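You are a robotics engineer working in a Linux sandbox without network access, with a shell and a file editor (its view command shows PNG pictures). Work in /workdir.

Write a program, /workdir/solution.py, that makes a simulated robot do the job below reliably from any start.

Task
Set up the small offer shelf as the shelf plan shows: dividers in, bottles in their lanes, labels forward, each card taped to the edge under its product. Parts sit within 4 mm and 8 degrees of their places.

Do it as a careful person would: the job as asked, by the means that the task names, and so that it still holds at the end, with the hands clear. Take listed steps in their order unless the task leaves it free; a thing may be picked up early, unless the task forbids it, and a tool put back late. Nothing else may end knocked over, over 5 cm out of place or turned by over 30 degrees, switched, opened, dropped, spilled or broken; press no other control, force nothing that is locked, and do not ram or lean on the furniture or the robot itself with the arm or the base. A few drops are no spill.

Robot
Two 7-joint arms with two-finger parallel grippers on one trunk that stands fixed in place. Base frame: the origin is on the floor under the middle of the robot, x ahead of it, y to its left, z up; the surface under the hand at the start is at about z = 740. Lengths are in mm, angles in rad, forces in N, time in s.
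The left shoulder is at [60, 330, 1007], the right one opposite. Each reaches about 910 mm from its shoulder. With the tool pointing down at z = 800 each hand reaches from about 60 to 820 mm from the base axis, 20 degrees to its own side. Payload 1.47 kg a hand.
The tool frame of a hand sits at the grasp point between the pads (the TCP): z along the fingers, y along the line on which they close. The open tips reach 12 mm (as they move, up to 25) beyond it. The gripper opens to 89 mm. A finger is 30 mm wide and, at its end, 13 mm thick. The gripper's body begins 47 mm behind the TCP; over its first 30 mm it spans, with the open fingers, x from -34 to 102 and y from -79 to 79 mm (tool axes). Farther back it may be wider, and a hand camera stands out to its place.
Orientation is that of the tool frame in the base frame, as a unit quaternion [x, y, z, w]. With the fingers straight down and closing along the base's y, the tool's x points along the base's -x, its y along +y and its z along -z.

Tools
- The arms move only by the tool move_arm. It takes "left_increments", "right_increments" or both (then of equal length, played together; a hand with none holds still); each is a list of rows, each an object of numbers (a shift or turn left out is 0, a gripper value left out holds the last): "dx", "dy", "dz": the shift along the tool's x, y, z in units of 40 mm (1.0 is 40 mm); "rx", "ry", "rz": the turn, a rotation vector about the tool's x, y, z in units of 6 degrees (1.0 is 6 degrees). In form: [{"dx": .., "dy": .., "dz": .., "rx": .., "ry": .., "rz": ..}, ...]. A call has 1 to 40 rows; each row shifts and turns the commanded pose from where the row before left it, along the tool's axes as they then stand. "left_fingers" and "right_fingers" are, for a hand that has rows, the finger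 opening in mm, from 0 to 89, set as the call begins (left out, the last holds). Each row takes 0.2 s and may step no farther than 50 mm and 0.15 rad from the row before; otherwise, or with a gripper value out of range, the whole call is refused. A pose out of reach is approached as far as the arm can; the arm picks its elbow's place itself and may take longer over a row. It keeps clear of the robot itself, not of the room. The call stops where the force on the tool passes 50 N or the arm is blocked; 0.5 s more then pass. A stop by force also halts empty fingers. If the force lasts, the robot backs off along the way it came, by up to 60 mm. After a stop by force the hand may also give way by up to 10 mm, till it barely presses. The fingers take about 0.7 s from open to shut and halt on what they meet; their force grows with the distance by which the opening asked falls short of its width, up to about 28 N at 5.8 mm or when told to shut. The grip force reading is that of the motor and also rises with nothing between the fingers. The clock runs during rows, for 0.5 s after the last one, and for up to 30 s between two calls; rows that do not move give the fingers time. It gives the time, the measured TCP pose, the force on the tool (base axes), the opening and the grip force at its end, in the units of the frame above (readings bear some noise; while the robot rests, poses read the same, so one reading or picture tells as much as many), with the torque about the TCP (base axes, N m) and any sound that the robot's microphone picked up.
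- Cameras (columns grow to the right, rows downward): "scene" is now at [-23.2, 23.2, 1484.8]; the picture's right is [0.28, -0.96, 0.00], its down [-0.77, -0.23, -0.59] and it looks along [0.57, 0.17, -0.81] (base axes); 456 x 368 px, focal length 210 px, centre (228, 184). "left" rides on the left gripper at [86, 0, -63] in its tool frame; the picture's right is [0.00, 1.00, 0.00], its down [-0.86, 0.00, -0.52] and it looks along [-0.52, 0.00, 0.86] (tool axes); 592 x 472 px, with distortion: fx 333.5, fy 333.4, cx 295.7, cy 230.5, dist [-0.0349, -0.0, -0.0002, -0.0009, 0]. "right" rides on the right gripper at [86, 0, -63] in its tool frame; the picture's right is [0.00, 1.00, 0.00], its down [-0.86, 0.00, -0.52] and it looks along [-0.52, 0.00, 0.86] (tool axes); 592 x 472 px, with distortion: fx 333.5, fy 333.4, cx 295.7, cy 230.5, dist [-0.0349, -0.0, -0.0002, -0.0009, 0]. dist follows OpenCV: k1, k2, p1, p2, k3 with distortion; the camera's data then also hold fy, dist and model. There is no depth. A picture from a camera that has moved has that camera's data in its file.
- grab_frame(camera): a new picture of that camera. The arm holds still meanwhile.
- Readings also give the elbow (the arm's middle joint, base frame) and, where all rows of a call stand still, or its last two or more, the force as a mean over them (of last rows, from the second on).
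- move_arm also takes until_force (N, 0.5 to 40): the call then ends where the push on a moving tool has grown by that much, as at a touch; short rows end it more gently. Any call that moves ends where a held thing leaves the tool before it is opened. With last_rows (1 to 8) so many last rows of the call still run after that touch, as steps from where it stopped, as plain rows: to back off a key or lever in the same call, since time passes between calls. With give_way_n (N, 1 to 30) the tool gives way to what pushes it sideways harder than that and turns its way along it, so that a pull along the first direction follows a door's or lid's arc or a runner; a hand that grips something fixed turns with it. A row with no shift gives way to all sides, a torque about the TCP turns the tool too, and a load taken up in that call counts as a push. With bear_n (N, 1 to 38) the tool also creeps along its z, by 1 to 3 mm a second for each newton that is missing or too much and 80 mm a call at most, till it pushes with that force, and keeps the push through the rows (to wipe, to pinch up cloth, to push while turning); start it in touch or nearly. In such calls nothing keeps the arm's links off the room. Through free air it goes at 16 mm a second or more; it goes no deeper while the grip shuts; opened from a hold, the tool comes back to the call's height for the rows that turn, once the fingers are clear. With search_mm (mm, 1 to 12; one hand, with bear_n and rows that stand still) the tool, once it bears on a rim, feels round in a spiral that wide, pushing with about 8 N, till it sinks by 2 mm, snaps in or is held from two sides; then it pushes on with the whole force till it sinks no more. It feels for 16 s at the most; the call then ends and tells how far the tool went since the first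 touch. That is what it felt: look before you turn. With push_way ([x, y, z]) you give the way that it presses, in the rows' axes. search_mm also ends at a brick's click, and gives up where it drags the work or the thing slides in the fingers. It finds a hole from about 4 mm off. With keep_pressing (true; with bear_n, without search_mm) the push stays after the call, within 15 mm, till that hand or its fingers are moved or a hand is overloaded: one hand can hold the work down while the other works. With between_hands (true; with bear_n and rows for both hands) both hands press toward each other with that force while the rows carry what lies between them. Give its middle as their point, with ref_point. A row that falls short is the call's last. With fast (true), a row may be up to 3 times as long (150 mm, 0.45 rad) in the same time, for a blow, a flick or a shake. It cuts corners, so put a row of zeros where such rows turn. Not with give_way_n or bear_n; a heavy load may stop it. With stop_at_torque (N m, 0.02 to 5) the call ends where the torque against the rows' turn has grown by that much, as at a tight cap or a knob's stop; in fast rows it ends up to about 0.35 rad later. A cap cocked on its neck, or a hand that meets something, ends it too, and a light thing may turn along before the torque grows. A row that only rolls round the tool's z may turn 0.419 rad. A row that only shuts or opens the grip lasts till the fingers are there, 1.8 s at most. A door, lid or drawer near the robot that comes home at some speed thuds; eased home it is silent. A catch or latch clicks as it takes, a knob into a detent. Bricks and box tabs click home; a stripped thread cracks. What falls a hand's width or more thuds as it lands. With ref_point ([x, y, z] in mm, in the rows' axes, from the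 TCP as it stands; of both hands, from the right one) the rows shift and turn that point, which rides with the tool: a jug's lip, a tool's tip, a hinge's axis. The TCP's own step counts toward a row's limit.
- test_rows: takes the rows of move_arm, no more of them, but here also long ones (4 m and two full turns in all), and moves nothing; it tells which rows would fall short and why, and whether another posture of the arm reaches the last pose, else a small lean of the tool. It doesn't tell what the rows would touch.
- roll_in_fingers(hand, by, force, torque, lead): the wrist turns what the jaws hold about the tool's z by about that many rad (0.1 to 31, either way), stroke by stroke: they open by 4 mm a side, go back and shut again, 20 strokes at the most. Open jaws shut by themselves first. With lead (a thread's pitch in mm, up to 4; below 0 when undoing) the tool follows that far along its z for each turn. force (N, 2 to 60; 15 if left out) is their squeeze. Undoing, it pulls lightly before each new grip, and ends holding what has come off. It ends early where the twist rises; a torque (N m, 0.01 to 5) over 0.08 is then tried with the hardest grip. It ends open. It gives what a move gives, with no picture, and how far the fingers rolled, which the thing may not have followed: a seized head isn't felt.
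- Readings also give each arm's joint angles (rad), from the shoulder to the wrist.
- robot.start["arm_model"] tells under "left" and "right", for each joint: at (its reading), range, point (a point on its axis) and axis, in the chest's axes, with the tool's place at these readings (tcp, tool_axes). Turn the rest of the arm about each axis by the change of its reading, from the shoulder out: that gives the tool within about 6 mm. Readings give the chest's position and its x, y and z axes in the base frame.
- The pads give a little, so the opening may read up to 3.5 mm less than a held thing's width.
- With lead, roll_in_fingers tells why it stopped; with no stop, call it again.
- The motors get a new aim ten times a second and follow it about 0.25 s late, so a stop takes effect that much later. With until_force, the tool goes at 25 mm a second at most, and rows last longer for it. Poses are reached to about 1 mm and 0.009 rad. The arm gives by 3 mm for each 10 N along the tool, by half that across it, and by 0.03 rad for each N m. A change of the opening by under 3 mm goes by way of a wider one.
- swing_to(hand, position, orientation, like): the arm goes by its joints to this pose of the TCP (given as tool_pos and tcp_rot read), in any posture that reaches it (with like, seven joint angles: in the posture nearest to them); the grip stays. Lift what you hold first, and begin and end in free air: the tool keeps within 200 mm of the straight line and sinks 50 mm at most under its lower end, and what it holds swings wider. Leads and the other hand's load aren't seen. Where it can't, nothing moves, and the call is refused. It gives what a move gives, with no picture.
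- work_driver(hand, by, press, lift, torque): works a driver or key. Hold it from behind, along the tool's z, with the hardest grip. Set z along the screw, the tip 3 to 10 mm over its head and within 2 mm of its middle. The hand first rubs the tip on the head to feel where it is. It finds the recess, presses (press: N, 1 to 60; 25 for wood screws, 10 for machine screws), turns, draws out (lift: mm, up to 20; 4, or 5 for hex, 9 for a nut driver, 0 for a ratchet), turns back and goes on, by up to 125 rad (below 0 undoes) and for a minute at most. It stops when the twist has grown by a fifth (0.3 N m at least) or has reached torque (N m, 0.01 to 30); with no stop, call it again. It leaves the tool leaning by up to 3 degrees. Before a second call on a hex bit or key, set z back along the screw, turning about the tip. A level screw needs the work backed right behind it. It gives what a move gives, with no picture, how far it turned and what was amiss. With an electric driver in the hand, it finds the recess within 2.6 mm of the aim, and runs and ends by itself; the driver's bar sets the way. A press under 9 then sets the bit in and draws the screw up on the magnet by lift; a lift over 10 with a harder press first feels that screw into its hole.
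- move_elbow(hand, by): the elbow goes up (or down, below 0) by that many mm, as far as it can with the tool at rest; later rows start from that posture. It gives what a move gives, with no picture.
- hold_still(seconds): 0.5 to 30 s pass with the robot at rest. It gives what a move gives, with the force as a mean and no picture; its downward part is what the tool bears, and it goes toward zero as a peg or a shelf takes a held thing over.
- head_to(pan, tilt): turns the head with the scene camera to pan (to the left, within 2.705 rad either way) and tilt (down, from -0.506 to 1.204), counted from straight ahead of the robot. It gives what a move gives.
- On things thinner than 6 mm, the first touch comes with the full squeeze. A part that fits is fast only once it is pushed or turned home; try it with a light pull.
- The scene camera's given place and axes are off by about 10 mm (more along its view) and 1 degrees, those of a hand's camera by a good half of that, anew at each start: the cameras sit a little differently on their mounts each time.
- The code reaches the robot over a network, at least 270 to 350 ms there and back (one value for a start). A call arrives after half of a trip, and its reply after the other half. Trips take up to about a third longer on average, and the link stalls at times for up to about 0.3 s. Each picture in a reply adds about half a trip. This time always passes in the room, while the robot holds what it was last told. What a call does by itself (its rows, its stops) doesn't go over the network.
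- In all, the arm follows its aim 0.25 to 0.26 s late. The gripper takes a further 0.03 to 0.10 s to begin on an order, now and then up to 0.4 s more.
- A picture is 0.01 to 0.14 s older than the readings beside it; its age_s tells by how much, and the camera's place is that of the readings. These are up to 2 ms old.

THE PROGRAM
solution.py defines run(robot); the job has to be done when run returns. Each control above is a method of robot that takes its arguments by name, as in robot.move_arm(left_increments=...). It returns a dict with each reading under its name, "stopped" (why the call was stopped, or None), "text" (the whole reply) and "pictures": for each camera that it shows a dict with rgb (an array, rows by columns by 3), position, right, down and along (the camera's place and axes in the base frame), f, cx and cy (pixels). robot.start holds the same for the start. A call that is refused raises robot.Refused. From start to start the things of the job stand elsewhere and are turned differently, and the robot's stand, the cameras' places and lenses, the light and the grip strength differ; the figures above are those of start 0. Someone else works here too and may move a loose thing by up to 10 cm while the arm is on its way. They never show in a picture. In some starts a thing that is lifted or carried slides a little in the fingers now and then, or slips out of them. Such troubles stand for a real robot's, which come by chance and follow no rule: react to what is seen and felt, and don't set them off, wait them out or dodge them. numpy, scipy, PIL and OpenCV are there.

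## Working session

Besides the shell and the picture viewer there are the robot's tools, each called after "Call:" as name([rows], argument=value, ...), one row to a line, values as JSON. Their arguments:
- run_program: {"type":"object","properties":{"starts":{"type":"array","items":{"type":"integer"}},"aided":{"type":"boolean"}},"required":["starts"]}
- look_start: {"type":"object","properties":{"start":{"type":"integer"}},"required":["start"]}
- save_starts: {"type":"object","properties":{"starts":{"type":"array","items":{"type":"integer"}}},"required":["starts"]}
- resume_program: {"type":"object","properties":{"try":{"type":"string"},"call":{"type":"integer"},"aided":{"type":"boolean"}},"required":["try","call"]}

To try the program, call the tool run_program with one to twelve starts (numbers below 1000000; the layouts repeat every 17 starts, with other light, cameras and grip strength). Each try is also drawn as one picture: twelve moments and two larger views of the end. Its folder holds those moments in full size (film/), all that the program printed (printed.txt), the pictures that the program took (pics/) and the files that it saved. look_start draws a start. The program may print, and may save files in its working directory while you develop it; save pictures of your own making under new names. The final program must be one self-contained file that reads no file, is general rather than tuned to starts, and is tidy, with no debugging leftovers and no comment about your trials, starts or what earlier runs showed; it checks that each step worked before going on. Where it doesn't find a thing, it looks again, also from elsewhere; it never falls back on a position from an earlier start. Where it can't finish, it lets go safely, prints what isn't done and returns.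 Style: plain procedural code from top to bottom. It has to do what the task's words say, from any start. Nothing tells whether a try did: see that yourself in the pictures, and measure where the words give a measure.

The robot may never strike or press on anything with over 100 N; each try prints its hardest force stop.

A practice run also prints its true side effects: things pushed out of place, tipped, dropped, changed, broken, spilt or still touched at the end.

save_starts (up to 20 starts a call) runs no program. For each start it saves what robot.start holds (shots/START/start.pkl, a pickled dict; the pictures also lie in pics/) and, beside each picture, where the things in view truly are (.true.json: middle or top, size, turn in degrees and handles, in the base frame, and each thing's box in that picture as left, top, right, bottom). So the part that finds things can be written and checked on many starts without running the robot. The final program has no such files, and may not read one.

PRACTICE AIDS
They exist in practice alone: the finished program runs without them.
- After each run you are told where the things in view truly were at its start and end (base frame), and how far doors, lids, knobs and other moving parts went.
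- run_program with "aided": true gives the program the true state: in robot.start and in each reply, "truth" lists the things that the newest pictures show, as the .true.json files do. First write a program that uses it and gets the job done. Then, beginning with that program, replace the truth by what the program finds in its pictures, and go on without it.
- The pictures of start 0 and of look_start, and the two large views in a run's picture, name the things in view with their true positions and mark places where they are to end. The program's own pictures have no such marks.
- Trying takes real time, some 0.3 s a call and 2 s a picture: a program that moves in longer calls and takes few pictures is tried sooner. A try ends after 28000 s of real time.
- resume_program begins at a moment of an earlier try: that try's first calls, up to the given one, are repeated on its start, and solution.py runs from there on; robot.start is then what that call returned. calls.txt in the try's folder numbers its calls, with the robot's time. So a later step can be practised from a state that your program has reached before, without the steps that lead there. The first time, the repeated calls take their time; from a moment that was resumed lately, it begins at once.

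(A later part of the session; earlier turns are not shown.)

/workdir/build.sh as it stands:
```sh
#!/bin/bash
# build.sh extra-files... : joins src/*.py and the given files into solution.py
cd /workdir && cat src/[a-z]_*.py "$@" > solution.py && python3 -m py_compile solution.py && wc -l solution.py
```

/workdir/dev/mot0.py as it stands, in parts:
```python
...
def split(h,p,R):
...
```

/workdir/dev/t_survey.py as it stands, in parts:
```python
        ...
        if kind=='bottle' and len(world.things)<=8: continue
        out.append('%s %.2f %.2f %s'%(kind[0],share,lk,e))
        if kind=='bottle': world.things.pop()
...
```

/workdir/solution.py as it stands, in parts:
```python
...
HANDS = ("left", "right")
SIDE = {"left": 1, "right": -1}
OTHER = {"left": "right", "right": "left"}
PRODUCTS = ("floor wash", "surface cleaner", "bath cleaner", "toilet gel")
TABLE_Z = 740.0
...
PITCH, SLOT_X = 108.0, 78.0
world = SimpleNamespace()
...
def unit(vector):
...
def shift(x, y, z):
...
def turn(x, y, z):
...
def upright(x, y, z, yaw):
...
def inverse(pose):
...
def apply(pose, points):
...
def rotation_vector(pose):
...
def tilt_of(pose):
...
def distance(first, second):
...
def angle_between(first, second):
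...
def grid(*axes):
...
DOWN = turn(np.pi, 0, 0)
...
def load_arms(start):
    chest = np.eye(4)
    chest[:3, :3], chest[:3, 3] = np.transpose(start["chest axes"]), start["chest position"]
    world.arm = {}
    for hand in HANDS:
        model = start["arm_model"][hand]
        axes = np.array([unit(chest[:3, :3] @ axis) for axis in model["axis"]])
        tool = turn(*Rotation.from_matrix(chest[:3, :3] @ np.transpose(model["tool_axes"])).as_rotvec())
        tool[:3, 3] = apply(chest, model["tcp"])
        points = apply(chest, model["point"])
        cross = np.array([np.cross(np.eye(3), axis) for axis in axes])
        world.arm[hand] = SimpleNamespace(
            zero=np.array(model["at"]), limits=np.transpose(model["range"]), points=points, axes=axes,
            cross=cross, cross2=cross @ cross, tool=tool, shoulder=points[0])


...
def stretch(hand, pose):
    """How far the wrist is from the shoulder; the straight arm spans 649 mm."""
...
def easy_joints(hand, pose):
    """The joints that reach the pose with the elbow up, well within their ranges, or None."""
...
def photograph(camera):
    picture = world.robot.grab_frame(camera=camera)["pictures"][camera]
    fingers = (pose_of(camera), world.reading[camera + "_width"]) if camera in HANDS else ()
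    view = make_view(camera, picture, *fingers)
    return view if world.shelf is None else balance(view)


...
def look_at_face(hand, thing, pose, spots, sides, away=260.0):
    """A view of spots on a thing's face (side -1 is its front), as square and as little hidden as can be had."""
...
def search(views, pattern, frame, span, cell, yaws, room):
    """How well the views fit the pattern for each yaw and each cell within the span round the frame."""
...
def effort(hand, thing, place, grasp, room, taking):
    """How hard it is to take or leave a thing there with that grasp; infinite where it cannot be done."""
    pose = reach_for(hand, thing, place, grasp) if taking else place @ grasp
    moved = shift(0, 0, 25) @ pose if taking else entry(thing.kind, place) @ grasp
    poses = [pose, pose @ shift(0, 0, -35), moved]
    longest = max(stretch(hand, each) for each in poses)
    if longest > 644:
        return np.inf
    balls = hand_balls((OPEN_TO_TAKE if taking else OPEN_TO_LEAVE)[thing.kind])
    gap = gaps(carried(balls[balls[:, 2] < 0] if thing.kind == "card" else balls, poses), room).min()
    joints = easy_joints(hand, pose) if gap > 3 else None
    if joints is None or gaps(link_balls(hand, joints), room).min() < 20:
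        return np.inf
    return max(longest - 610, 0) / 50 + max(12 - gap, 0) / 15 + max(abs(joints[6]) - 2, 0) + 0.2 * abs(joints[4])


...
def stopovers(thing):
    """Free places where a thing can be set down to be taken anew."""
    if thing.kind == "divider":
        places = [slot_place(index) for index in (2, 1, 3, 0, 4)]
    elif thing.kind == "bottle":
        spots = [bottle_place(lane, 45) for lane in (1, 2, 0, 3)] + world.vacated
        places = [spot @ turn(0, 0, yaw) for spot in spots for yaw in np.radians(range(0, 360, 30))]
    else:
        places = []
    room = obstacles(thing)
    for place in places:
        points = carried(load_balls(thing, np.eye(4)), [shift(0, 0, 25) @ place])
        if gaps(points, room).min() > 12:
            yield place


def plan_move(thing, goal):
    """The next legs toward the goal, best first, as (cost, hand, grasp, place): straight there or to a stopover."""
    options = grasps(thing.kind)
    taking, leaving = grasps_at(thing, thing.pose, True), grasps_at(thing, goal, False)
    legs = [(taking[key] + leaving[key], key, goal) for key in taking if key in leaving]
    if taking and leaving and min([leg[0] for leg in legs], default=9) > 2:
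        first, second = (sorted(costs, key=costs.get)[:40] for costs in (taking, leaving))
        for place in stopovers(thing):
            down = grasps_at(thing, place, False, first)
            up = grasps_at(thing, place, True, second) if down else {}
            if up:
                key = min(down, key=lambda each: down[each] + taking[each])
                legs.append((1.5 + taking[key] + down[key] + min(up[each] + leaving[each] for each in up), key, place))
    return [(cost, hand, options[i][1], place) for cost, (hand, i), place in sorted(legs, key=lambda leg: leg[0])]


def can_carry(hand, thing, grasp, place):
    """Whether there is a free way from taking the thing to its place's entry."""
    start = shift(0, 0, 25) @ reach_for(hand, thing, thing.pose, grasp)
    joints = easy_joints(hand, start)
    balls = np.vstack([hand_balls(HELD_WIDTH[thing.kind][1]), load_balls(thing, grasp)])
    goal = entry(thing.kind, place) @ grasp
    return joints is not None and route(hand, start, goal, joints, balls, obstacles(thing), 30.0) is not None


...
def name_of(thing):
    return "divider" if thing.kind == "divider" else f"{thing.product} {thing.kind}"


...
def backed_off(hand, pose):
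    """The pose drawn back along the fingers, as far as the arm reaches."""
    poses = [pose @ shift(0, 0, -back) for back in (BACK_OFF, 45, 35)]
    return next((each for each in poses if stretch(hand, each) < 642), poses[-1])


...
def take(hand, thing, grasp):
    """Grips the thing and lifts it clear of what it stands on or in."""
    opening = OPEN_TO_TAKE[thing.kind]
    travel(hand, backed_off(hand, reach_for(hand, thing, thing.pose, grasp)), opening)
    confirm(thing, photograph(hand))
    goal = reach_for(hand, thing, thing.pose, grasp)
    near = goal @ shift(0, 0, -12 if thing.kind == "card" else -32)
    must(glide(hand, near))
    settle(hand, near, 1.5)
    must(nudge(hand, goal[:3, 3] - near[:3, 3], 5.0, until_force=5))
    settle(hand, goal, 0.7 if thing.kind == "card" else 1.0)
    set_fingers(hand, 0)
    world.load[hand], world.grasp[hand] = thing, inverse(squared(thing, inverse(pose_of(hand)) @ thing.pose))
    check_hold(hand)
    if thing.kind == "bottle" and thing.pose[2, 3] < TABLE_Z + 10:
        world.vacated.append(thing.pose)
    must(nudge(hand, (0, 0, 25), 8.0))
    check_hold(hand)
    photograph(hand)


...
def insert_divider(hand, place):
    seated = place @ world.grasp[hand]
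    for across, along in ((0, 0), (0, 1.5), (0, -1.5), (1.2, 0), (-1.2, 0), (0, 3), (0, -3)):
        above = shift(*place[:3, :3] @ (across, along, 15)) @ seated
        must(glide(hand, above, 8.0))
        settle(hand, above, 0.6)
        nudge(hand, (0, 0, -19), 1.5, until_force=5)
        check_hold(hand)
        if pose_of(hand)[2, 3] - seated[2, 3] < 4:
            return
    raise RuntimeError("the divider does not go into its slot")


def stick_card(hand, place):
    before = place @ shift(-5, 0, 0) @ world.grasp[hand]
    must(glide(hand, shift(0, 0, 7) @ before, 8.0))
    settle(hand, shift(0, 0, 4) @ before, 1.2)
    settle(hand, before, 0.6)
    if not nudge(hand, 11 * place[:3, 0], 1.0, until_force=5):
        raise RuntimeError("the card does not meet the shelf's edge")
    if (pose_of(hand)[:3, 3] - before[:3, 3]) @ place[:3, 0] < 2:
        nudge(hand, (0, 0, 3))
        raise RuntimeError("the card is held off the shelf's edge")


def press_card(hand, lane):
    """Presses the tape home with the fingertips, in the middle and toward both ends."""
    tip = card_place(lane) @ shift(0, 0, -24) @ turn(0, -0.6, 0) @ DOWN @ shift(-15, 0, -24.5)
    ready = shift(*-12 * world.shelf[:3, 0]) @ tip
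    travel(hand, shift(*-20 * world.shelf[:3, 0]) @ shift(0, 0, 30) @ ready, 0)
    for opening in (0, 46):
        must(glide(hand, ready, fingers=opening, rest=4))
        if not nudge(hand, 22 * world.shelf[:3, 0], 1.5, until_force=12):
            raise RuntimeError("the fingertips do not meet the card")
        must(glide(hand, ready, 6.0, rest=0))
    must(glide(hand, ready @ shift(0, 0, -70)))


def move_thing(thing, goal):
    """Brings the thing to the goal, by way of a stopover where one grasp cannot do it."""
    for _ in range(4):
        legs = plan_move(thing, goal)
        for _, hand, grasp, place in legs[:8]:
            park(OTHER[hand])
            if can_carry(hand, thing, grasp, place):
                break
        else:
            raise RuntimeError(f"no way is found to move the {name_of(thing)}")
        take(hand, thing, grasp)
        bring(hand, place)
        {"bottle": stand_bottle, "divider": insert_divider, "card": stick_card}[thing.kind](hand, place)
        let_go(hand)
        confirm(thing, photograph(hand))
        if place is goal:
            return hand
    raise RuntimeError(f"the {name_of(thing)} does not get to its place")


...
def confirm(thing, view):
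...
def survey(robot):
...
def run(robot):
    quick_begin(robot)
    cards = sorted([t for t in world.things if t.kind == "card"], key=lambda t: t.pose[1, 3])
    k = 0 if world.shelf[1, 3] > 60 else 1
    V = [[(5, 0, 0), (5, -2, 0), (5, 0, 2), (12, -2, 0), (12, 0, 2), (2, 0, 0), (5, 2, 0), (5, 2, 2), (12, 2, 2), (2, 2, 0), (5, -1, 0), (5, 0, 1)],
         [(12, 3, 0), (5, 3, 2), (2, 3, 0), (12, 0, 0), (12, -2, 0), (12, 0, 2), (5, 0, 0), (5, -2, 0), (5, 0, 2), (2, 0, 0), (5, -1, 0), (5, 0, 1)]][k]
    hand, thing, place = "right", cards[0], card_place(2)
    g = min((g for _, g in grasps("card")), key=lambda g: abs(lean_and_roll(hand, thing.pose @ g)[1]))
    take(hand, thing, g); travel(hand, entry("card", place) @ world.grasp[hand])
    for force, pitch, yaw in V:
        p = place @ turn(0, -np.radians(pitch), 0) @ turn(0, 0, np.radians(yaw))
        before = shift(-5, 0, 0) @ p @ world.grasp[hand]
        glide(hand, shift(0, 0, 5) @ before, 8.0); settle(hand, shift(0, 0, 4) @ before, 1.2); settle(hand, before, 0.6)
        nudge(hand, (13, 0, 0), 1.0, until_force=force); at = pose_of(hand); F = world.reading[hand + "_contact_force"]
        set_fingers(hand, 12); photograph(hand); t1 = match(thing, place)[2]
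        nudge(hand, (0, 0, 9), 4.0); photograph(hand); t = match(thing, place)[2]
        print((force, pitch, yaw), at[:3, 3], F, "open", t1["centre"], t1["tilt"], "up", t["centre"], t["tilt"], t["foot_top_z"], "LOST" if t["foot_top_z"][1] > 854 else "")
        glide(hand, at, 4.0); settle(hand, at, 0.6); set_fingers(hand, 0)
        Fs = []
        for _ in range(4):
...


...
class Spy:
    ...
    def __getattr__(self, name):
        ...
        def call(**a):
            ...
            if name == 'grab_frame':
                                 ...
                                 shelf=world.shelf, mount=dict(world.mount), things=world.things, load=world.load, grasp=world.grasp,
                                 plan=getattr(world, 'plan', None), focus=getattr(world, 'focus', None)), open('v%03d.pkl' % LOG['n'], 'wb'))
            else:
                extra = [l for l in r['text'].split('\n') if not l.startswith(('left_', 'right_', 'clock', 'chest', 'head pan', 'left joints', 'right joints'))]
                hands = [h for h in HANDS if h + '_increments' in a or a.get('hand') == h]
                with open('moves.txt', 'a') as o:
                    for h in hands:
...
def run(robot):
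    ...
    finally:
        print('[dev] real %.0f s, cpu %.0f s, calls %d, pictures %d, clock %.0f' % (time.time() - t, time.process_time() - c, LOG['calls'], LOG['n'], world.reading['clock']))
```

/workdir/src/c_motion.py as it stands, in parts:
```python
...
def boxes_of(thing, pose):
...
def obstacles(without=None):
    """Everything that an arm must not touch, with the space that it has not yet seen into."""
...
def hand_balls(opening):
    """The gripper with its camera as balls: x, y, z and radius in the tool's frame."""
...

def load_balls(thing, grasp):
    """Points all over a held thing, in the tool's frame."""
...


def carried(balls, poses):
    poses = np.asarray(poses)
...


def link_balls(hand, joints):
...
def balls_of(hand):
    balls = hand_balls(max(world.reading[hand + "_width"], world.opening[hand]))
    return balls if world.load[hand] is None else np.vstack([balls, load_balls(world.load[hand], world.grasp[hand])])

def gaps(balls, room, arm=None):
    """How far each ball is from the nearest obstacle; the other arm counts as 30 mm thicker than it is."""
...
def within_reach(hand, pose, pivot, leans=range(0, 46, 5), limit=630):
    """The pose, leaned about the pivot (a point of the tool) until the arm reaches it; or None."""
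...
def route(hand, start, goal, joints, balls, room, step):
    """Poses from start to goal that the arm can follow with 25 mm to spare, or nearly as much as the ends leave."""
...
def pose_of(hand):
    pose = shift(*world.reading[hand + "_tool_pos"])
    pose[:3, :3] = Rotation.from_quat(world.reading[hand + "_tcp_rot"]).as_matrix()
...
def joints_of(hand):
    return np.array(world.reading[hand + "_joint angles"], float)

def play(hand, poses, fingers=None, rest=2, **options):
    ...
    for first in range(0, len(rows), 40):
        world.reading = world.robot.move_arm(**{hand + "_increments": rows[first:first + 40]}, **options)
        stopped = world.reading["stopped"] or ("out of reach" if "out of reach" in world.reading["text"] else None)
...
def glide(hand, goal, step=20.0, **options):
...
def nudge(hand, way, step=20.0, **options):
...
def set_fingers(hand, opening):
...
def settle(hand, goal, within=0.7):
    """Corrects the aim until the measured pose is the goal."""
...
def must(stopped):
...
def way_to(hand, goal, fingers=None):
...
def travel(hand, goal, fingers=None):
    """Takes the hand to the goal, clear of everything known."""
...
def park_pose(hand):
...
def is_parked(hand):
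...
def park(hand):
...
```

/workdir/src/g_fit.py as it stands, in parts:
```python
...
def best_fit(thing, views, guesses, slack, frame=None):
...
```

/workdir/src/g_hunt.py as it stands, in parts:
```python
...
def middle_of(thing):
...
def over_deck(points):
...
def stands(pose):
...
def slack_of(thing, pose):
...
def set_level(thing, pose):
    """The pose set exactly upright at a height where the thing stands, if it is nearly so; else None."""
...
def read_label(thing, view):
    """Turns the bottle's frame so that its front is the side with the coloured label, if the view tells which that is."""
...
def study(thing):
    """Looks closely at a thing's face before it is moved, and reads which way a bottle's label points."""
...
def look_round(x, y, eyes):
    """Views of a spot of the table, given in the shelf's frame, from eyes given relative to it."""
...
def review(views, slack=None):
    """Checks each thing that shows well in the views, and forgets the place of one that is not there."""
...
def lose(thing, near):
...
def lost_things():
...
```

```bash
cd /workdir && cat > src/h_plan.py <<'E'


# ---------------------------------------------------------------- choosing a hand and a grasp

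LIFT = {"bottle": 28.0, "divider": 45.0, "card": 28.0}
BOTTLE_DEPTHS = (121.0, 77.0)


def slot_place(index):
    return world.shelf @ upright(SLOT_X, PITCH * (2 - index), 43.0, np.pi / 2)


def bottle_place(lane, x):
    return world.shelf @ shift(x, PITCH * (1.5 - lane), 0)


def card_place(lane):
    return world.shelf @ shift(-0.8, PITCH * (1.5 - lane), 6.8)


def grasp_at(pads, width, cost, play=24.0):
    """A grasp from the pose of the pads' middle, whose z points back along the fingers; play is the room they open to."""
    return SimpleNamespace(pose=pads @ shift(0, 0, 13) @ DOWN, width=width, cost=cost, play=play)


def face_grasps(offsets=(0,), leans=range(-40, 41, 10)):
    """Grasps on a divider's faces over its top edge."""
    return [grasp_at(shift(0, y, 12 * abs(lean) - 23) @ turn(0, 0, spin) @ turn(0, lean, 0), 5, abs(lean) / 2 + abs(y) / 100)
            for y in offsets for spin in (np.pi / 2, -np.pi / 2) for lean in np.radians(leans)]


def grasps(thing):
    """The ways to grip a thing; one that has fallen has some more."""
    if thing.kind == "card":
        return [grasp_at(shift(0, 0, 6.8) @ turn(0, 0, spin), 0.9, cost, play)
                for cost, play in ((0, 23.0), (0.6, 11.0)) for spin in (np.pi / 2, -np.pi / 2)]
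    if thing.kind == "divider":
        return face_grasps()
    options = [grasp_at(shift(0, 0, 143 + 4 * abs(lean)) @ turn(0, 0, spin) @ turn(0, lean, 0), 27, abs(lean) / 2 + 0.15 * abs(np.sin(spin)))
               for spin in np.radians(range(0, 360, 15)) for lean in np.radians((0, -10, -20, -30, -40, -48, 10, 20, 30))]
    if not stands(thing.pose):
        options += [grasp_at(shift(0, 0, 85) @ turn(0, 0, spin) @ turn(0, lean, 0) @ shift(0, 0, 8.5 * np.cos(lean)), width, 0.3, 20.0)
                    for spin, width in ((0, 54), (np.pi, 54), (np.pi / 2, 36.6), (-np.pi / 2, 36.6))
                    for lean in np.radians((-45, -60, -75, -90, 45, 60, 75, 90))]
    return options


def odd_grasps():
    """Grasps on a fallen divider that do not serve to set it into a slot: across its edges, or from an end or its foot."""
    across = [grasp_at(shift(0, y, -27.5) @ turn(0, face * np.pi / 2, 0) @ turn(0, 0, spin) @ shift(0, 0, 7.5), 55, 0, 16.0)
              for y in (-38, 38) for face in (-1, 1) for spin in (np.pi / 2, -np.pi / 2)]
    return across + [grasp_at(shift(0, end * 40, -30) @ turn(-end * angle, 0, 0) @ turn(0, 0, spin), 5, 0.3)
                     for end in (-1, 1) for angle in np.radians((75, 100, 125, 145)) for spin in (np.pi / 2, -np.pi / 2)]


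def entry(thing, place, room):
    """Where a carried thing waits, and is looked at, before it goes straight into its place."""
    if thing.kind != "bottle":
        return place @ shift(-12, 0, 85) if thing.kind == "card" else shift(0, 0, 58) @ place
    above = shift(0, 0, 28) @ place
    before = shift(*world.shelf[:3, 0] * (40 - apply(inverse(world.shelf), place[:3, 3])[0])) @ above
    free = gaps(carried(thing_balls(thing), [before]), room).min() > 5
    return before if free and over_deck(place[:3, 3]) else above


def reach_for(hand, thing, place, grasp):
    """The tool's pose on a thing; a standing divider has play enough for a slight lean toward the shoulder."""
    pose = place @ grasp.pose
    leaned = within_reach(hand, pose, (0, 0, 30), (0, 1, 2, 3, 4), 640) if thing.kind == "divider" and stands(place) else None
    return pose if leaned is None else leaned


def effort(hand, thing, place, grasp, room, taking):
    """How hard it is to take or leave a thing there with that grasp; infinite where it cannot be done."""
    pose = reach_for(hand, thing, place, grasp) if taking else place @ grasp.pose
    if pose[2, 2] > -0.3 or stretch(hand, pose) > 644:
        return np.inf
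    moved = shift(0, 0, LIFT[thing.kind]) @ pose if taking else entry(thing, place, room) @ grasp.pose
    poses = [pose, pose @ shift(0, 0, -35), moved]
    longest = max(stretch(hand, each) for each in poses)
    balls = hand_balls(grasp.width + (grasp.play if taking else 12))
    balls[balls[:, 2] > 0, 2] -= 3 if thing.kind == "bottle" else 8
    gap = gaps(carried(balls, poses), room).min()
    joints = easy_joints(hand, pose) if gap > 3 and longest < 644 else None
    if joints is None or gaps(link_balls(hand, joints), room).min() < 20:
        return np.inf
    return max(longest - 610, 0) / 50 + max(12 - gap, 0) / 15 + max(abs(joints[6]) - 2, 0) + 0.2 * abs(joints[4])


def costs_at(thing, place, options, taking):
    """What each of the options, a hand with a grasp, costs at the place; infinite where it does not work."""
    room = obstacles(thing)
    return np.array([effort(hand, thing, place, grasp, room, taking) + grasp.cost for hand, grasp in options])


def stopovers(thing, near):
    """Free places where a thing can be set down to be taken anew."""
    yaws = [turn(0, 0, yaw) for yaw in np.radians(range(0, 360, 30))]
    if thing.kind == "card":
        places = [card_place(world.lanes.index(thing.product)) @ shift(0, 0, 4)]
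    elif thing.kind == "divider":
        places = [slot_place(index) @ yaw for index in (2, 1, 3, 0, 4) for yaw in yaws[::6]]
    else:
        spots = grid(range(-150, 151, 50), range(-150, 151, 50), (TABLE_Z,)) + (*near[:2], 0)
        spots = [spot for spot in spots if cv2.pointPolygonTest(world.table, tuple(spot[:2]), True) > 10]
        spots = [shift(*spot) for spot in sorted(spots, key=lambda spot: np.linalg.norm(spot - near))]
        places = [spot @ yaw for spot in [bottle_place(lane, 45) for lane in (1, 2, 0, 3)] + spots[:12] for yaw in yaws]
        if not stands(thing.pose):
            height = 18.3 if abs(thing.pose[2, 0]) > 0.7 else 27.0
            lying = upright(0, 0, height, 0) @ turn(0, np.pi / 2, 0) @ turn(0, 0, (height > 20) * np.pi / 2) @ shift(0, 0, -76)
            places += [spot @ yaw @ lying @ over for spot in spots for yaw in yaws for over in yaws[::6]]
    room, balls = obstacles(thing), thing_balls(thing)
    return [place for place in places if gaps(carried(balls, [shift(0, 0, 25) @ place]), room).min() > 12 * (thing.kind != "card")]


def plan_move(thing, goal):
    """The next legs toward the goal, best first, as (cost, hand, grasp, place): straight there or to a stopover."""
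    options = list(itertools.product(HANDS, grasps(thing)))
    taking = costs_at(thing, thing.pose, options, True)
    legs = []
    for end in [goal, goal @ turn(0, 0, np.pi)][:1 + (thing.kind == "divider")]:
        leaving = costs_at(thing, end, options, False)
        legs += [(cost, *option, end) for cost, option in zip(taking + leaving, options) if cost < np.inf]
    first, second = ([i for i in np.argsort(costs)[:40] if costs[i] < np.inf] for costs in (taking, leaving))
    if thing.kind != "card" and first and second and min([leg[0] for leg in legs], default=9) > 2:
        for place in stopovers(thing, middle_of(thing)):
            down = taking[first] + costs_at(thing, place, [options[i] for i in first], False)
            if down.min() < np.inf and stands(place):
                up = (leaving[second] + costs_at(thing, place, [options[i] for i in second], True)).min()
                legs += [(1.5 + down.min() + up, *options[first[down.argmin()]], place)] * int(up < np.inf)
            elif down.min() < np.inf and not any(stands(leg[3]) for leg in legs):
                leaned = [option for option in options if option[1].width > 30 and option[1].pose[2, 2] < -0.4]
                up = costs_at(thing, place, leaned, True).min()
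                legs += [(6 + down.min() + up, *options[first[down.argmin()]], place)] * int(up < np.inf)
            if len(legs) > 40:
                break
    if thing.kind == "divider" and not stands(thing.pose):
        options = list(itertools.product(HANDS, odd_grasps()))
        legs += [(4 + cost, *option, None) for cost, option in zip(costs_at(thing, thing.pose, options, True), options) if cost < np.inf]
    return sorted(legs, key=lambda leg: leg[0])


def can_carry(hand, thing, grasp, place):
    """Whether there is a free way from taking the thing to its place's entry."""
    start, room = shift(0, 0, LIFT[thing.kind]) @ reach_for(hand, thing, thing.pose, grasp), obstacles(thing)
    joints = easy_joints(hand, start)
    balls = np.vstack([hand_balls(grasp.width), thing_balls(thing, inverse(grasp.pose))])
    return joints is not None and route(hand, start, entry(thing, place, room) @ grasp.pose, joints, balls, room, 30.0) is not None


def meetings(hand):
    """Poses in the air at which the other hand can take a held divider by its top edge, each with that grasp."""
    held, other, room, found = world.grasp[hand], OTHER[hand], obstacles(), []
    holding = carried(hand_balls(held.width + 12), [held.pose])[0]
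    for grasp in face_grasps((0, -16, 16, -30, 30), (0, -20, 20, -35, 35)):
        taking = carried(hand_balls(grasp.width + grasp.play), [grasp.pose, grasp.pose @ shift(0, 0, -30)]).reshape(-1, 4)
        apart = (np.linalg.norm(taking[:, None, :3] - holding[:, :3], axis=2) - taking[:, None, 3] - holding[:, 3]).min()
        down = held.pose[:3, 2] + grasp.pose[:3, 2]
        if apart < 5 or np.linalg.norm(down) < 1.1:
            continue
        level = turn(*Rotation.align_vectors([(0, 0, -1)], [unit(down)])[0].as_rotvec()) @ shift(0, 0, 27.5)
        for spot, yaw in itertools.product(grid((340, 420), (-120, 0, 120), (960, 1060)), np.radians(range(0, 360, 20))):
            place = upright(*spot, yaw) @ level
            tools = place @ held.pose, place @ grasp.pose
            if SIDE[hand] * (tools[1] - tools[0])[1, 2] < 0.7 * np.linalg.norm((tools[1] - tools[0])[:3, 2]):
                continue
            joints = [easy_joints(*pair) for pair in zip((hand, other), tools)]
            if all(each is not None for each in joints) and gaps(carried(hand_balls(40), tools), room).min() > 40:
                found.append((grasp.cost + sum(abs(q[4]) / 3 + max(abs(q[6]) - 2, 0) for q in joints) + spot[2] / 500, place, grasp))
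        if len(found) > 30:
            break
    return [option[1:] for option in sorted(found, key=lambda option: option[0])]
E
cat > src/i_handle.py <<'E'


# ---------------------------------------------------------------- taking things

def name_of(thing):
    return "divider" if thing.kind == "divider" else f"{thing.product} {thing.kind}"


def holds(hand):
    width = world.grasp[hand].width
    return max(width - 4.5, 0.45 * width) <= world.reading[hand + "_width"] <= 1.05 * width + 1.5


def check_hold(hand):
    if not holds(hand):
        raise RuntimeError(f"the {name_of(world.load[hand])} is not between the fingers")


def load_pose(hand):
    return pose_of(hand) @ inverse(world.grasp[hand].pose)


def backed_off(hand, pose):
    """The pose drawn back along the fingers, as far as the arm reaches."""
    poses = [pose @ shift(0, 0, -back) for back in (60, 50, 42, 35)]
    return next((each for each in poses if stretch(hand, each) < 642), poses[-1])


def grip(hand, thing, grasp, goal):
    """Goes in along the fingers and shuts them; the pads centre the thing and set it square to themselves."""
    near = goal @ shift(0, 0, -min(12 if thing.kind == "card" else 42, distance(world.aim[hand], goal)))
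    must(glide(hand, near))
    settle(hand, near, 1.5)
    if grasp.width > 50 and thing.kind == "divider":
        if glide(hand, goal @ shift(0, 0, 5), 2.0, until_force=3):
            must(glide(hand, world.aim[hand] @ shift(0, 0, -3.5)))
    else:
        must(glide(hand, goal, 5.0, until_force=5))
        settle(hand, goal, 0.7 if thing.kind == "card" else 1.0)
    set_fingers(hand, 0)
    off = inverse(thing.pose @ grasp.pose) @ pose_of(hand)
    gripped = grasp.pose @ shift(off[0, 3], 0, off[2, 3]) @ turn(0, rotation_vector(off)[1], 0)
    world.load[hand], world.grasp[hand] = thing, SimpleNamespace(**{**vars(grasp), "pose": gripped})
    thing.views, thing.pressed = [], False
    check_hold(hand)


def take(hand, thing, grasp):
    """Grips the thing and lifts it clear of what it stands on or in."""
    travel(hand, backed_off(hand, reach_for(hand, thing, thing.pose, grasp)), grasp.width + grasp.play)
    confirm(thing, [photograph(hand)], slack_of(thing, thing.pose))
    grip(hand, thing, grasp, reach_for(hand, thing, thing.pose, grasp))
    if thing.kind == "card" and thing.pose[2, 3] > world.shelf[2, 3]:
        must(nudge(hand, -12 * world.shelf[:3, 0], 2.0))
    must(nudge(hand, (0, 0, LIFT[thing.kind]), 8.0))
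    check_hold(hand)


def inspect_load(hand, views):
    """Finds from the views how the thing sits in the fingers now; gives how far it has slid, in mm."""
    thing, guess, pads = world.load[hand], load_pose(hand), pose_of(hand) @ shift(0, 0, 13)
    slack = np.array([20, 0.7, 20, 0.3, 0.3, 0.3] if thing.kind == "bottle" else [20, 0.7, 20, 0.01, 0.5, 0.01])
    if thing.kind != "bottle" and len(views) < 2 and world.grasp[hand].width < 50:
        return 0.0
    fit = best_fit(thing, views, [guess @ turn(0, 0, spin) for spin in (0, 0.2, -0.2)[:3 if thing.kind == "bottle" else 1]], slack, pads)
    if fit.share < 0.7:
        slid = [shift(0, 0, -down) @ pads @ turn(0, swing, 0) @ inverse(pads) @ guess
                for down in (0, 8, 16, 25) for swing in (0, 0.15, -0.15, 0.35, -0.35, 0.6, -0.6)]
        other = best_fit(thing, views, slid, slack, pads)
        fit = other if other.share > fit.share + 0.08 else fit
    note("load", thing, fit, guess)
    if fit.share < 0.45:
        return 0.0
    world.grasp[hand].pose = inverse(fit.pose) @ pose_of(hand)
    return distance(guess, fit.pose) + 50 * angle_between(guess, fit.pose)


def hand_over(hand):
    """Passes a divider that was picked up askew to the other hand, which grips it by the top edge."""
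    thing, other = world.load[hand], OTHER[hand]
    inspect_load(hand, [photograph(hand)])
    for place, grasp in meetings(hand)[:12]:
        poses = way_to(hand, place @ world.grasp[hand].pose)
        if poses is not None:
            break
    else:
        raise RuntimeError("the hands find no place to meet")
    must(play(hand, poses, rest=3))
    check_hold(hand)
    travel(other, backed_off(other, load_pose(hand) @ grasp.pose), grasp.width + grasp.play)
    inspect_load(hand, [photograph(hand), photograph(other)])
    thing.pose = load_pose(hand)
    grip(other, thing, grasp, thing.pose @ grasp.pose)
    release(hand)
    return other


# ---------------------------------------------------------------- leaving things

def release(hand):
    set_fingers(hand, world.grasp[hand].width + 12)
    world.load[hand] = None
    must(glide(hand, backed_off(hand, world.aim[hand]), 12.0))


def stand_bottle(hand, place, watch):
    """Lowers the bottle until it stands, and again with a correction if it is not then in its place."""
    for _ in range(3):
        above = shift(0, 0, load_pose(hand)[2, 3] - place[2, 3]) @ place @ world.grasp[hand].pose
        must(glide(hand, above))
        settle(hand, above, 0.9)
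        nudge(hand, (0, 0, place[2, 3] + 7 - load_pose(hand)[2, 3]), 4.0, until_force=2.5) or nudge(hand, (0, 0, -13), 1.0, until_force=2.5)
        check_hold(hand)
        inspect_load(hand, watch())
        if distance(load_pose(hand), place) < 2.4 and angle_between(load_pose(hand), place) < 0.05:
            return
        must(nudge(hand, (0, 0, 10)))
    raise RuntimeError("the bottle does not come to stand in its place")


def insert_divider(hand, place, watch):
    """Lowers the divider into its slot, feeling for it a little to each side if it meets the deck."""
    glide(hand, shift(0, 0, 18) @ place @ world.grasp[hand].pose, 5.0, until_force=5)
    for across, along in ((0, 0), (0, 1.5), (0, -1.5), (1.2, 0), (-1.2, 0), (0, 3), (0, -3)):
        check_hold(hand)
        inspect_load(hand, watch())
        seated = place @ world.grasp[hand].pose
        above = shift(*place[:3, :3] @ (across, along, 15)) @ seated
        must(glide(hand, above, 8.0))
        settle(hand, above, 0.6)
        nudge(hand, (0, 0, -19), 1.5, until_force=5)
        check_hold(hand)
        if pose_of(hand)[2, 3] - seated[2, 3] < 4:
            return
        must(nudge(hand, (0, 0, 5)))
    raise RuntimeError("the divider does not go into its slot")


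def stick_card(hand, place, watch):
    """Brings the card's tape against the shelf's edge and presses it flat there."""
    for height in (14, 4, 4):
        above = place @ shift(-6, 0, height) @ world.grasp[hand].pose
        must(glide(hand, above, 8.0))
        settle(hand, above, 1.0)
        check_hold(hand)
        if inspect_load(hand, watch()) < 3 and height < 5:
            break
    before = place @ shift(-5, 0, 0) @ world.grasp[hand].pose
    tips = apply(before, grid((-15, 15), (0,), (25.1,)))[:, 2].min()
    before = shift(0, 0, max(world.shelf[2, 3] + 1.2 - tips, 0)) @ before
    settle(hand, before, 0.6)
    inward = place[:3, 0]
    if not nudge(hand, 11 * inward, 1.0, until_force=5):
        raise RuntimeError("the card does not meet the shelf's edge")
    if (pose_of(hand)[:3, 3] - before[:3, 3]) @ inward < 2:
        world.grasp[hand].pose = shift(0, 0, 1.5) @ world.grasp[hand].pose
        raise RuntimeError("the card is held off the shelf's edge")
    must(nudge(hand, 2.5 * inward, 1.0, rest=3))
    for _ in range(3):
        twist = world.reading[hand + "_torque"][2]
        note("press", world.reading[hand + "_contact_force"], twist)
        if abs(twist) < 0.12:
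            break
        must(glide(hand, world.aim[hand] @ turn(0, 0, -np.clip(0.04 * twist, -0.02, 0.02)), rest=3))
    must(nudge(hand, -1.5 * inward, 1.0))


def set_down(hand, place):
    """Carries the held thing to the place and lets it go there. For a plate, the other hand's camera watches."""
    thing = world.load[hand]
    travel(hand, entry(thing, place, obstacles()) @ world.grasp[hand].pose)
    check_hold(hand)
    cameras = [hand]
    if thing.kind != "bottle" and look_at_face(OTHER[hand], thing, shift(0, 0, 25) @ place, 290.0) is not None:
        cameras.append(OTHER[hand])

    def watch():
        return [photograph(camera) for camera in cameras]

    if inspect_load(hand, watch()) > 8:
        if effort(hand, thing, place, world.grasp[hand], obstacles(), False) == np.inf:
            raise RuntimeError(f"the {name_of(thing)} has slid too far in the fingers")
        must(glide(hand, entry(thing, place, obstacles()) @ world.grasp[hand].pose, 8.0))
    {"bottle": stand_bottle, "divider": insert_divider, "card": stick_card}[thing.kind](hand, place, watch)
    level = set_level(thing, load_pose(hand))
    thing.pose = load_pose(hand) if level is None else level
    release(hand)
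    if thing.kind == "card":
        set_fingers(hand, 0)
        if holds(hand):
            world.load[hand] = thing
            raise RuntimeError(f"the {name_of(thing)} has stuck to a finger")
    confirm(thing, watch(), PLACED[thing.kind])


def retreat(hand):
    """Draws the hand back from whatever it has met."""
    if world.load[hand] is None:
        glide(hand, backed_off(hand, world.aim[hand]), 12.0)
        return
    if world.load[hand].kind == "card":
        nudge(hand, -8 * world.shelf[:3, 0], 2.0)
    nudge(hand, (0, 0, 25), 8.0)


def deliver(hand, wanted):
    """Sets the held thing down in the wanted place or, where that fails, at a stopover."""
    thing, tries = world.load[hand], 0
    places = [wanted, wanted @ turn(0, 0, np.pi)] * 2 if thing.kind == "divider" else [wanted] * 2
    for place in places + stopovers(thing, load_pose(hand)[:3, 3]):
        if tries < 5 and effort(hand, thing, place, world.grasp[hand], obstacles(), False) < np.inf:
            try:
                return set_down(hand, place)
            except RuntimeError as trouble:
                if world.load[hand] is None or not holds(hand):
                    raise
                report(trouble)
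                retreat(hand)
                park(OTHER[hand])
                tries += 1
    raise RuntimeError(f"no place is found for the {name_of(thing)}")


def press_card(thing, hands):
    """Presses the tape home with the fingertips, in the middle and toward both ends."""
    inward, room = world.shelf[:3, 0], obstacles(thing)
    for hand, lean, spin in itertools.product(hands, (0.6, 0.45, 0.3), (0, np.pi)):
        tip = thing.pose @ shift(0, 0, -24) @ turn(0, -lean, 0) @ turn(0, 0, spin) @ DOWN @ shift(-15 * np.cos(spin), 0, -24.5)
        ready, start = shift(*-12 * inward) @ tip, shift(*-32 * inward + (0, 0, 30)) @ tip
        if (all(easy_joints(hand, pose) is not None for pose in (tip, start, ready @ shift(0, 0, -70)))
                and gaps(carried(hand_balls(46), [ready, start]), room).min() > 8):
            break
    else:
        return
    park(OTHER[hand])
    travel(hand, start, 0)
    for opening in (0, 46):
        must(glide(hand, ready, fingers=opening, rest=4))
        if not nudge(hand, 22 * inward, 1.5, until_force=12):
            raise RuntimeError("the fingertips do not meet the card")
        must(glide(hand, ready, 6.0, rest=0))
    must(glide(hand, ready @ shift(0, 0, -70)))
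E
cat > src/j_job.py <<'E'


# ---------------------------------------------------------------- the job

# How far a thing that was just set down, or is checked at the end, is expected to be from where it was left.
PLACED = {"bottle": np.array([10, 10, 0.4, 0.003, 0.003, 0.01]), "divider": np.array([1, 3, 5, 0.05, 0.03, 0.02]),
          "card": np.array([0.5, 10, 10, 0.2, 0.02, 0.02])}


def report(trouble):
    print(f"{world.reading['clock']:.0f} s: {trouble}")


def begin(robot):
    world.robot, world.reading = robot, robot.start
    load_arms(robot.start)
    world.aim = {hand: pose_of(hand) for hand in HANDS}
    world.opening = {hand: world.reading[hand + "_width"] for hand in HANDS}
    world.load, world.grasp = dict.fromkeys(HANDS), dict.fromkeys(HANDS)
    world.mount = {camera: np.zeros(6) for camera in (*HANDS, "scene")}
    world.shelf, world.plan, world.stands, world.unseen, world.cast = None, None, [], [], {}
    kinds = [("divider", None)] * 5 + [(kind, product) for kind in ("bottle", "bottle", "card") for product in PRODUCTS]
    world.things = [SimpleNamespace(kind=kind, product=product, searches=0, failures=0) for kind, product in kinds]
    for thing in world.things:
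        lose(thing, np.array([500.0, 0, TABLE_Z]))


def lay_out():
    """Notes the places that the plan asks for, and the part of the table on which things are known to stand."""
    places = [("divider", None, slot_place(index)) for index in range(5)]
    places += [("bottle", product, bottle_place(lane, x)) for x in BOTTLE_DEPTHS for lane, product in enumerate(world.lanes)]
    places += [("card", product, card_place(lane)) for lane, product in enumerate(world.lanes)]
    world.places = [SimpleNamespace(kind=kind, product=product, pose=pose, failures=0) for kind, product, pose in places]
    spots = [each.pose[:2, 3] for each in world.things + world.places if each.pose is not None]
    world.table = cv2.convexHull(np.array(spots, np.float32))


def sits(thing, place):
    if thing.pose is None or (thing.kind, thing.product) != (place.kind, place.product):
        return False
    off = inverse(place.pose) @ thing.pose
    off = off @ turn(0, 0, np.pi) if thing.kind == "divider" and off[0, 0] < 0 else off
    return np.abs(apply(off, MIDDLE[thing.kind]) - MIDDLE[thing.kind]).max() < 3.2 and angle_between(off, np.eye(4)) < 0.1


def open_places():
    return [place for place in world.places if not any(sits(thing, place) for thing in world.things)]


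def next_move():
    """The thing to move next and its place: dividers from left to right, then bottles from the back, then cards."""
    moves = []
    for place in [place for place in open_places() if place.failures < 6]:
        earlier = world.places[:next(i for i, each in enumerate(world.places) if each is place)]
        if moves and (place.kind == "divider" or place.kind != moves[0][2].kind):
            continue
        if place.kind == "bottle" and any(each is move[2] for each in earlier for move in moves if each.product == place.product):
            continue
        for thing in world.things:
            alike = thing.pose is not None and (thing.kind, thing.product) == (place.kind, place.product)
            if alike and not any(sits(thing, each) for each in earlier):
                x, y, z = apply(inverse(world.shelf), thing.pose[:3, 3])
                if thing.kind == "divider":
                    rank = min([leg[0] for leg in plan_move(thing, place.pose)], default=50) + 3 * any(sits(thing, each) for each in world.places)
                elif thing.kind == "bottle":
                    rank = -20 * (z > -50 or not stands(thing.pose)) - 10 * (x > 150 and y < 260) + place.pose[1, 3] / 100 + x / 1000
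                else:
                    rank = -x / 100
                moves.append((rank + 25 * thing.failures, thing, place))
    return min(moves, key=lambda move: move[0], default=(0, None, None))[1:]


def move_thing(thing, place):
    """Moves the thing one leg toward its place. False if no way is found."""
    if thing.kind != "divider" or not stands(thing.pose):
        study(thing)
    for _, hand, grasp, leg_end in plan_move(thing, place.pose)[:10]:
        park(OTHER[hand])
        start = backed_off(hand, reach_for(hand, thing, thing.pose, grasp))
        if way_to(hand, start, grasp.width + grasp.play) is not None and (leg_end is None or can_carry(hand, thing, grasp, leg_end)):
            break
    else:
        return False
    take(hand, thing, grasp)
    if leg_end is None:
        hand, leg_end = hand_over(hand), place.pose
        park(OTHER[hand])
    deliver(hand, leg_end)
    if thing.kind == "card" and sits(thing, place):
        press_card(thing, (hand, OTHER[hand]))
    return True


def recover(thing):
    """Empties the hands, setting down what they still hold, and draws them back; the thing is then looked for anew."""
    for hand in HANDS:
        near = pose_of(hand)[:3, 3]
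        if world.load[hand] is not None:
            if holds(hand):
                nudge(hand, (0, 0, TABLE_Z + 10 - near[2]), 4.0, until_force=3)
            lose(world.load[hand], near)
            set_fingers(hand, world.grasp[hand].width + 12)
            world.load[hand] = None
        if not is_parked(hand):
            retreat(hand)
            nudge(hand, (0, 0, np.clip(world.shelf[2, 3] + 200 - pose_of(hand)[2, 3], 0, 120)))
    if thing is not None and thing.pose is not None:
        lose(thing, middle_of(thing))


def inspect_shelf():
    """Checks all the things on the shelf from the front and from above."""
    views = []
    for y in (110, -110):
        views += look_round(50, y, ((-250, 0, 190), (-10, 0, 380)))
    review(views, lambda thing: PLACED[thing.kind] * ((1, 1, 1, 1, 1, 3) if thing.kind == "bottle" else 1))
    for thing, view in itertools.product(world.things, views):
        if thing.kind == "bottle" and thing.pose is not None:
            read_label(thing, view)


def run(robot):
    begin(robot)
    try:
        survey()
    except RuntimeError as trouble:
        report(trouble)
        print("Not done: nothing was set up.")
        return
    lay_out()
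    inspected = False
    for _ in range(70):
        thing = place = None
        try:
            if lost_things():
                search()
            thing, place = next_move()
            if thing is None and inspected:
                break
            inspected = thing is None
            if inspected:
                inspect_shelf()
            elif not move_thing(thing, place):
                report(f"no way is found to move the {name_of(thing)}")
                thing.failures += 1
                place.failures += 1
        except RuntimeError as trouble:
            report(trouble)
            recover(thing)
            if place is not None:
                place.failures += 1
    for hand in HANDS:
        poses = way_to(hand, park_pose(hand))
        if poses is not None:
            play(hand, poses)
    missing = [name_of(place) for place in open_places()]
    print("Not done, out of place: " + ", ".join(missing) if missing else "The shelf is set up.")
E
python3 - <<'E'
s=open('/workdir/src/c_motion.py').read()
a=s.index('def load_balls'); b=s.index('def carried')
s=s[:a]+'''def thing_balls(thing, pose=np.eye(4)):
    """Points all over a thing, as balls of no size."""
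    points = [apply(middle, grid((-1, 1), (-1, 0, 1), (-1, -0.3, 0.3, 1)) * half) for middle, half in boxes_of(thing, pose)]
    return np.pad(np.vstack(points), ((0, 0), (0, 1)))


'''+s[b:]
s=s.replace("np.vstack([balls, load_balls(world.load[hand], world.grasp[hand])])","np.vstack([balls, thing_balls(world.load[hand], inverse(world.grasp[hand].pose))])")
open('/workdir/src/c_motion.py','w').write(s)
E
cat > dev/tail_log.py <<'E'


# ---- development only
import pickle, time, copy
np.set_printoptions(precision=2, suppress=True, linewidth=170)
LOG = dict(n=0, truth=None, calls=0, focus=None)
def light(t): return SimpleNamespace(**{k: v for k, v in vars(t).items() if k != 'views'}, views=[])
def state():
    d = {k: v for k, v in vars(world).items() if k not in ('robot', 'reading', 'things', 'load', 'dbg', 'arm')}
    d['things'] = [light(t) for t in world.things]
    d['load'] = {h: next((l for l, t in zip(d['things'], world.things) if t is world.load[h]), None) for h in HANDS}
    d['focus'] = next((l for l, t in zip(d['things'], world.things) if t is LOG['focus']), None)
    return d
def out(*a):
    with open('moves.txt', 'a') as o: print(*a, file=o)
def note(what, *a):
    if what in ('confirm', 'review', 'load'):
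        t, f = a[:2]; ref = a[2] if what == 'load' else t.pose; e = inverse(ref) @ f.pose
        out('##', 'v%d' % LOG['n'], what, name_of(t), '%.2f' % f.share, f.agree, f.expected, 'd', e[:3, 3], np.degrees(rotation_vector(e)), 'mid', apply(f.pose, MIDDLE[t.kind]))
        if what == 'load' and (distance(ref, f.pose) > 4 or angle_between(ref, f.pose) > .07 or f.share < .5): print('  v%d load' % LOG['n'], name_of(t), '%.2f' % f.share, e[:3, 3].round(), np.degrees(rotation_vector(e)).round())
    else: out('##', what, *a)
_report = report
def report(trouble):
    print('%.0f s c%d v%d: %s' % (world.reading['clock'], LOG['calls'], LOG['n'], str(trouble)[:110])); out('## TROUBLE', trouble)
    pickle.dump(state(), open('s%03d.pkl' % LOG['calls'], 'wb'))
_move_thing = move_thing
def move_thing(thing, place):
    LOG['focus'] = thing; out('## MOVE', name_of(thing), apply(inverse(world.shelf), thing.pose[:3, 3]), '->', apply(inverse(world.shelf), place.pose[:3, 3]))
    return _move_thing(thing, place)
_locate = locate
def locate(thing, views, anyhow):
    _locate(thing, views, anyhow); f = world.dbg
    out('## locate', 'v%d' % LOG['n'], name_of(thing), f and ('%.2f %.2f' % (f.share, f.likely)), thing.pose is not None and (middle_of(thing), np.degrees(tilt_of(thing.pose))))
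    if anyhow or thing.pose is None: print('  v%d locate' % LOG['n'], name_of(thing), 'no' if thing.pose is None else (middle_of(thing).round().tolist(), round(np.degrees(tilt_of(thing.pose)))))
_lay_out = lay_out
def lay_out():
    _lay_out(); pickle.dump(state(), open('survey.pkl', 'wb'))
    if globals().get('ONLY_SURVEY'): raise KeyError('survey only')
class Spy:
    def __init__(self, robot):
        self._r = robot; self.start = robot.start; self.Refused = robot.Refused
    def __getattr__(self, name):
        f = getattr(self._r, name)
        def call(**a):
            r = f(**a); LOG['calls'] += 1
            if name == 'grab_frame':
                LOG['n'] += 1; LOG['truth'] = r.get('truth')
                cam = a['camera']
                pic = dict(r['pictures'][cam]); pic['rgb'] = cv2.imencode('.png', pic['rgb'], [cv2.IMWRITE_PNG_COMPRESSION, 1])[1]
                import sys
                tag = []; fr = sys._getframe(1)
                while fr and len(tag) < 9: tag.append(fr.f_code.co_name); fr = fr.f_back
                pickle.dump(dict(state(), camera=cam, picture=pic, truth=r.get('truth'), call=LOG['calls'], tag=tag,
                                 reading={k: v for k, v in world.reading.items() if k not in ('pictures', 'truth', 'arm_model')}), open('v%03d.pkl' % LOG['n'], 'wb'))
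                out(LOG['calls'], 'pic v%d' % LOG['n'], cam, tag[1:4])
            else:
                extra = [l for l in r['text'].split('\n') if not l.startswith(('left_', 'right_', 'clock', 'chest', 'head pan', 'left joints', 'right joints'))]
                for h in [h for h in HANDS if h + '_increments' in a or a.get('hand') == h]:
                    out(LOG['calls'], name, 't=%.1f' % r['clock'], h[0], len(a.get(h + '_increments', [])), np.array(r[h + '_tool_pos']), 'w', r[h + '_width'], 'F', r[h + '_contact_force'],
                        'q', np.array(r[h + '_joint angles']).round(1).tolist(), r['stopped'] or '', extra or '')
            return r
        return call
_run = run
def run(robot):
    t = time.time(); c = time.process_time()
    try:
        _run(Spy(robot))
    except Exception as e:
        import traceback
        print('CRASH', repr(e)[:150], [(f.name, f.lineno) for f in traceback.extract_tb(e.__traceback__)][2:])
    finally:
        pickle.dump(state(), open('end.pkl', 'wb'))
        print('[dev] real %.0f s, cpu %.0f s, calls %d, pictures %d, clock %.0f' % (time.time() - t, time.process_time() - c, LOG['calls'], LOG['n'], world.reading['clock']))
E
echo "ONLY_SURVEY = True" > dev/only_survey.py; ./build.sh dev/tail_log.py dev/only_survey.py; python3 -m pyflakes solution.py 2>/dev/null | head
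```

```text
1888 solution.py
```

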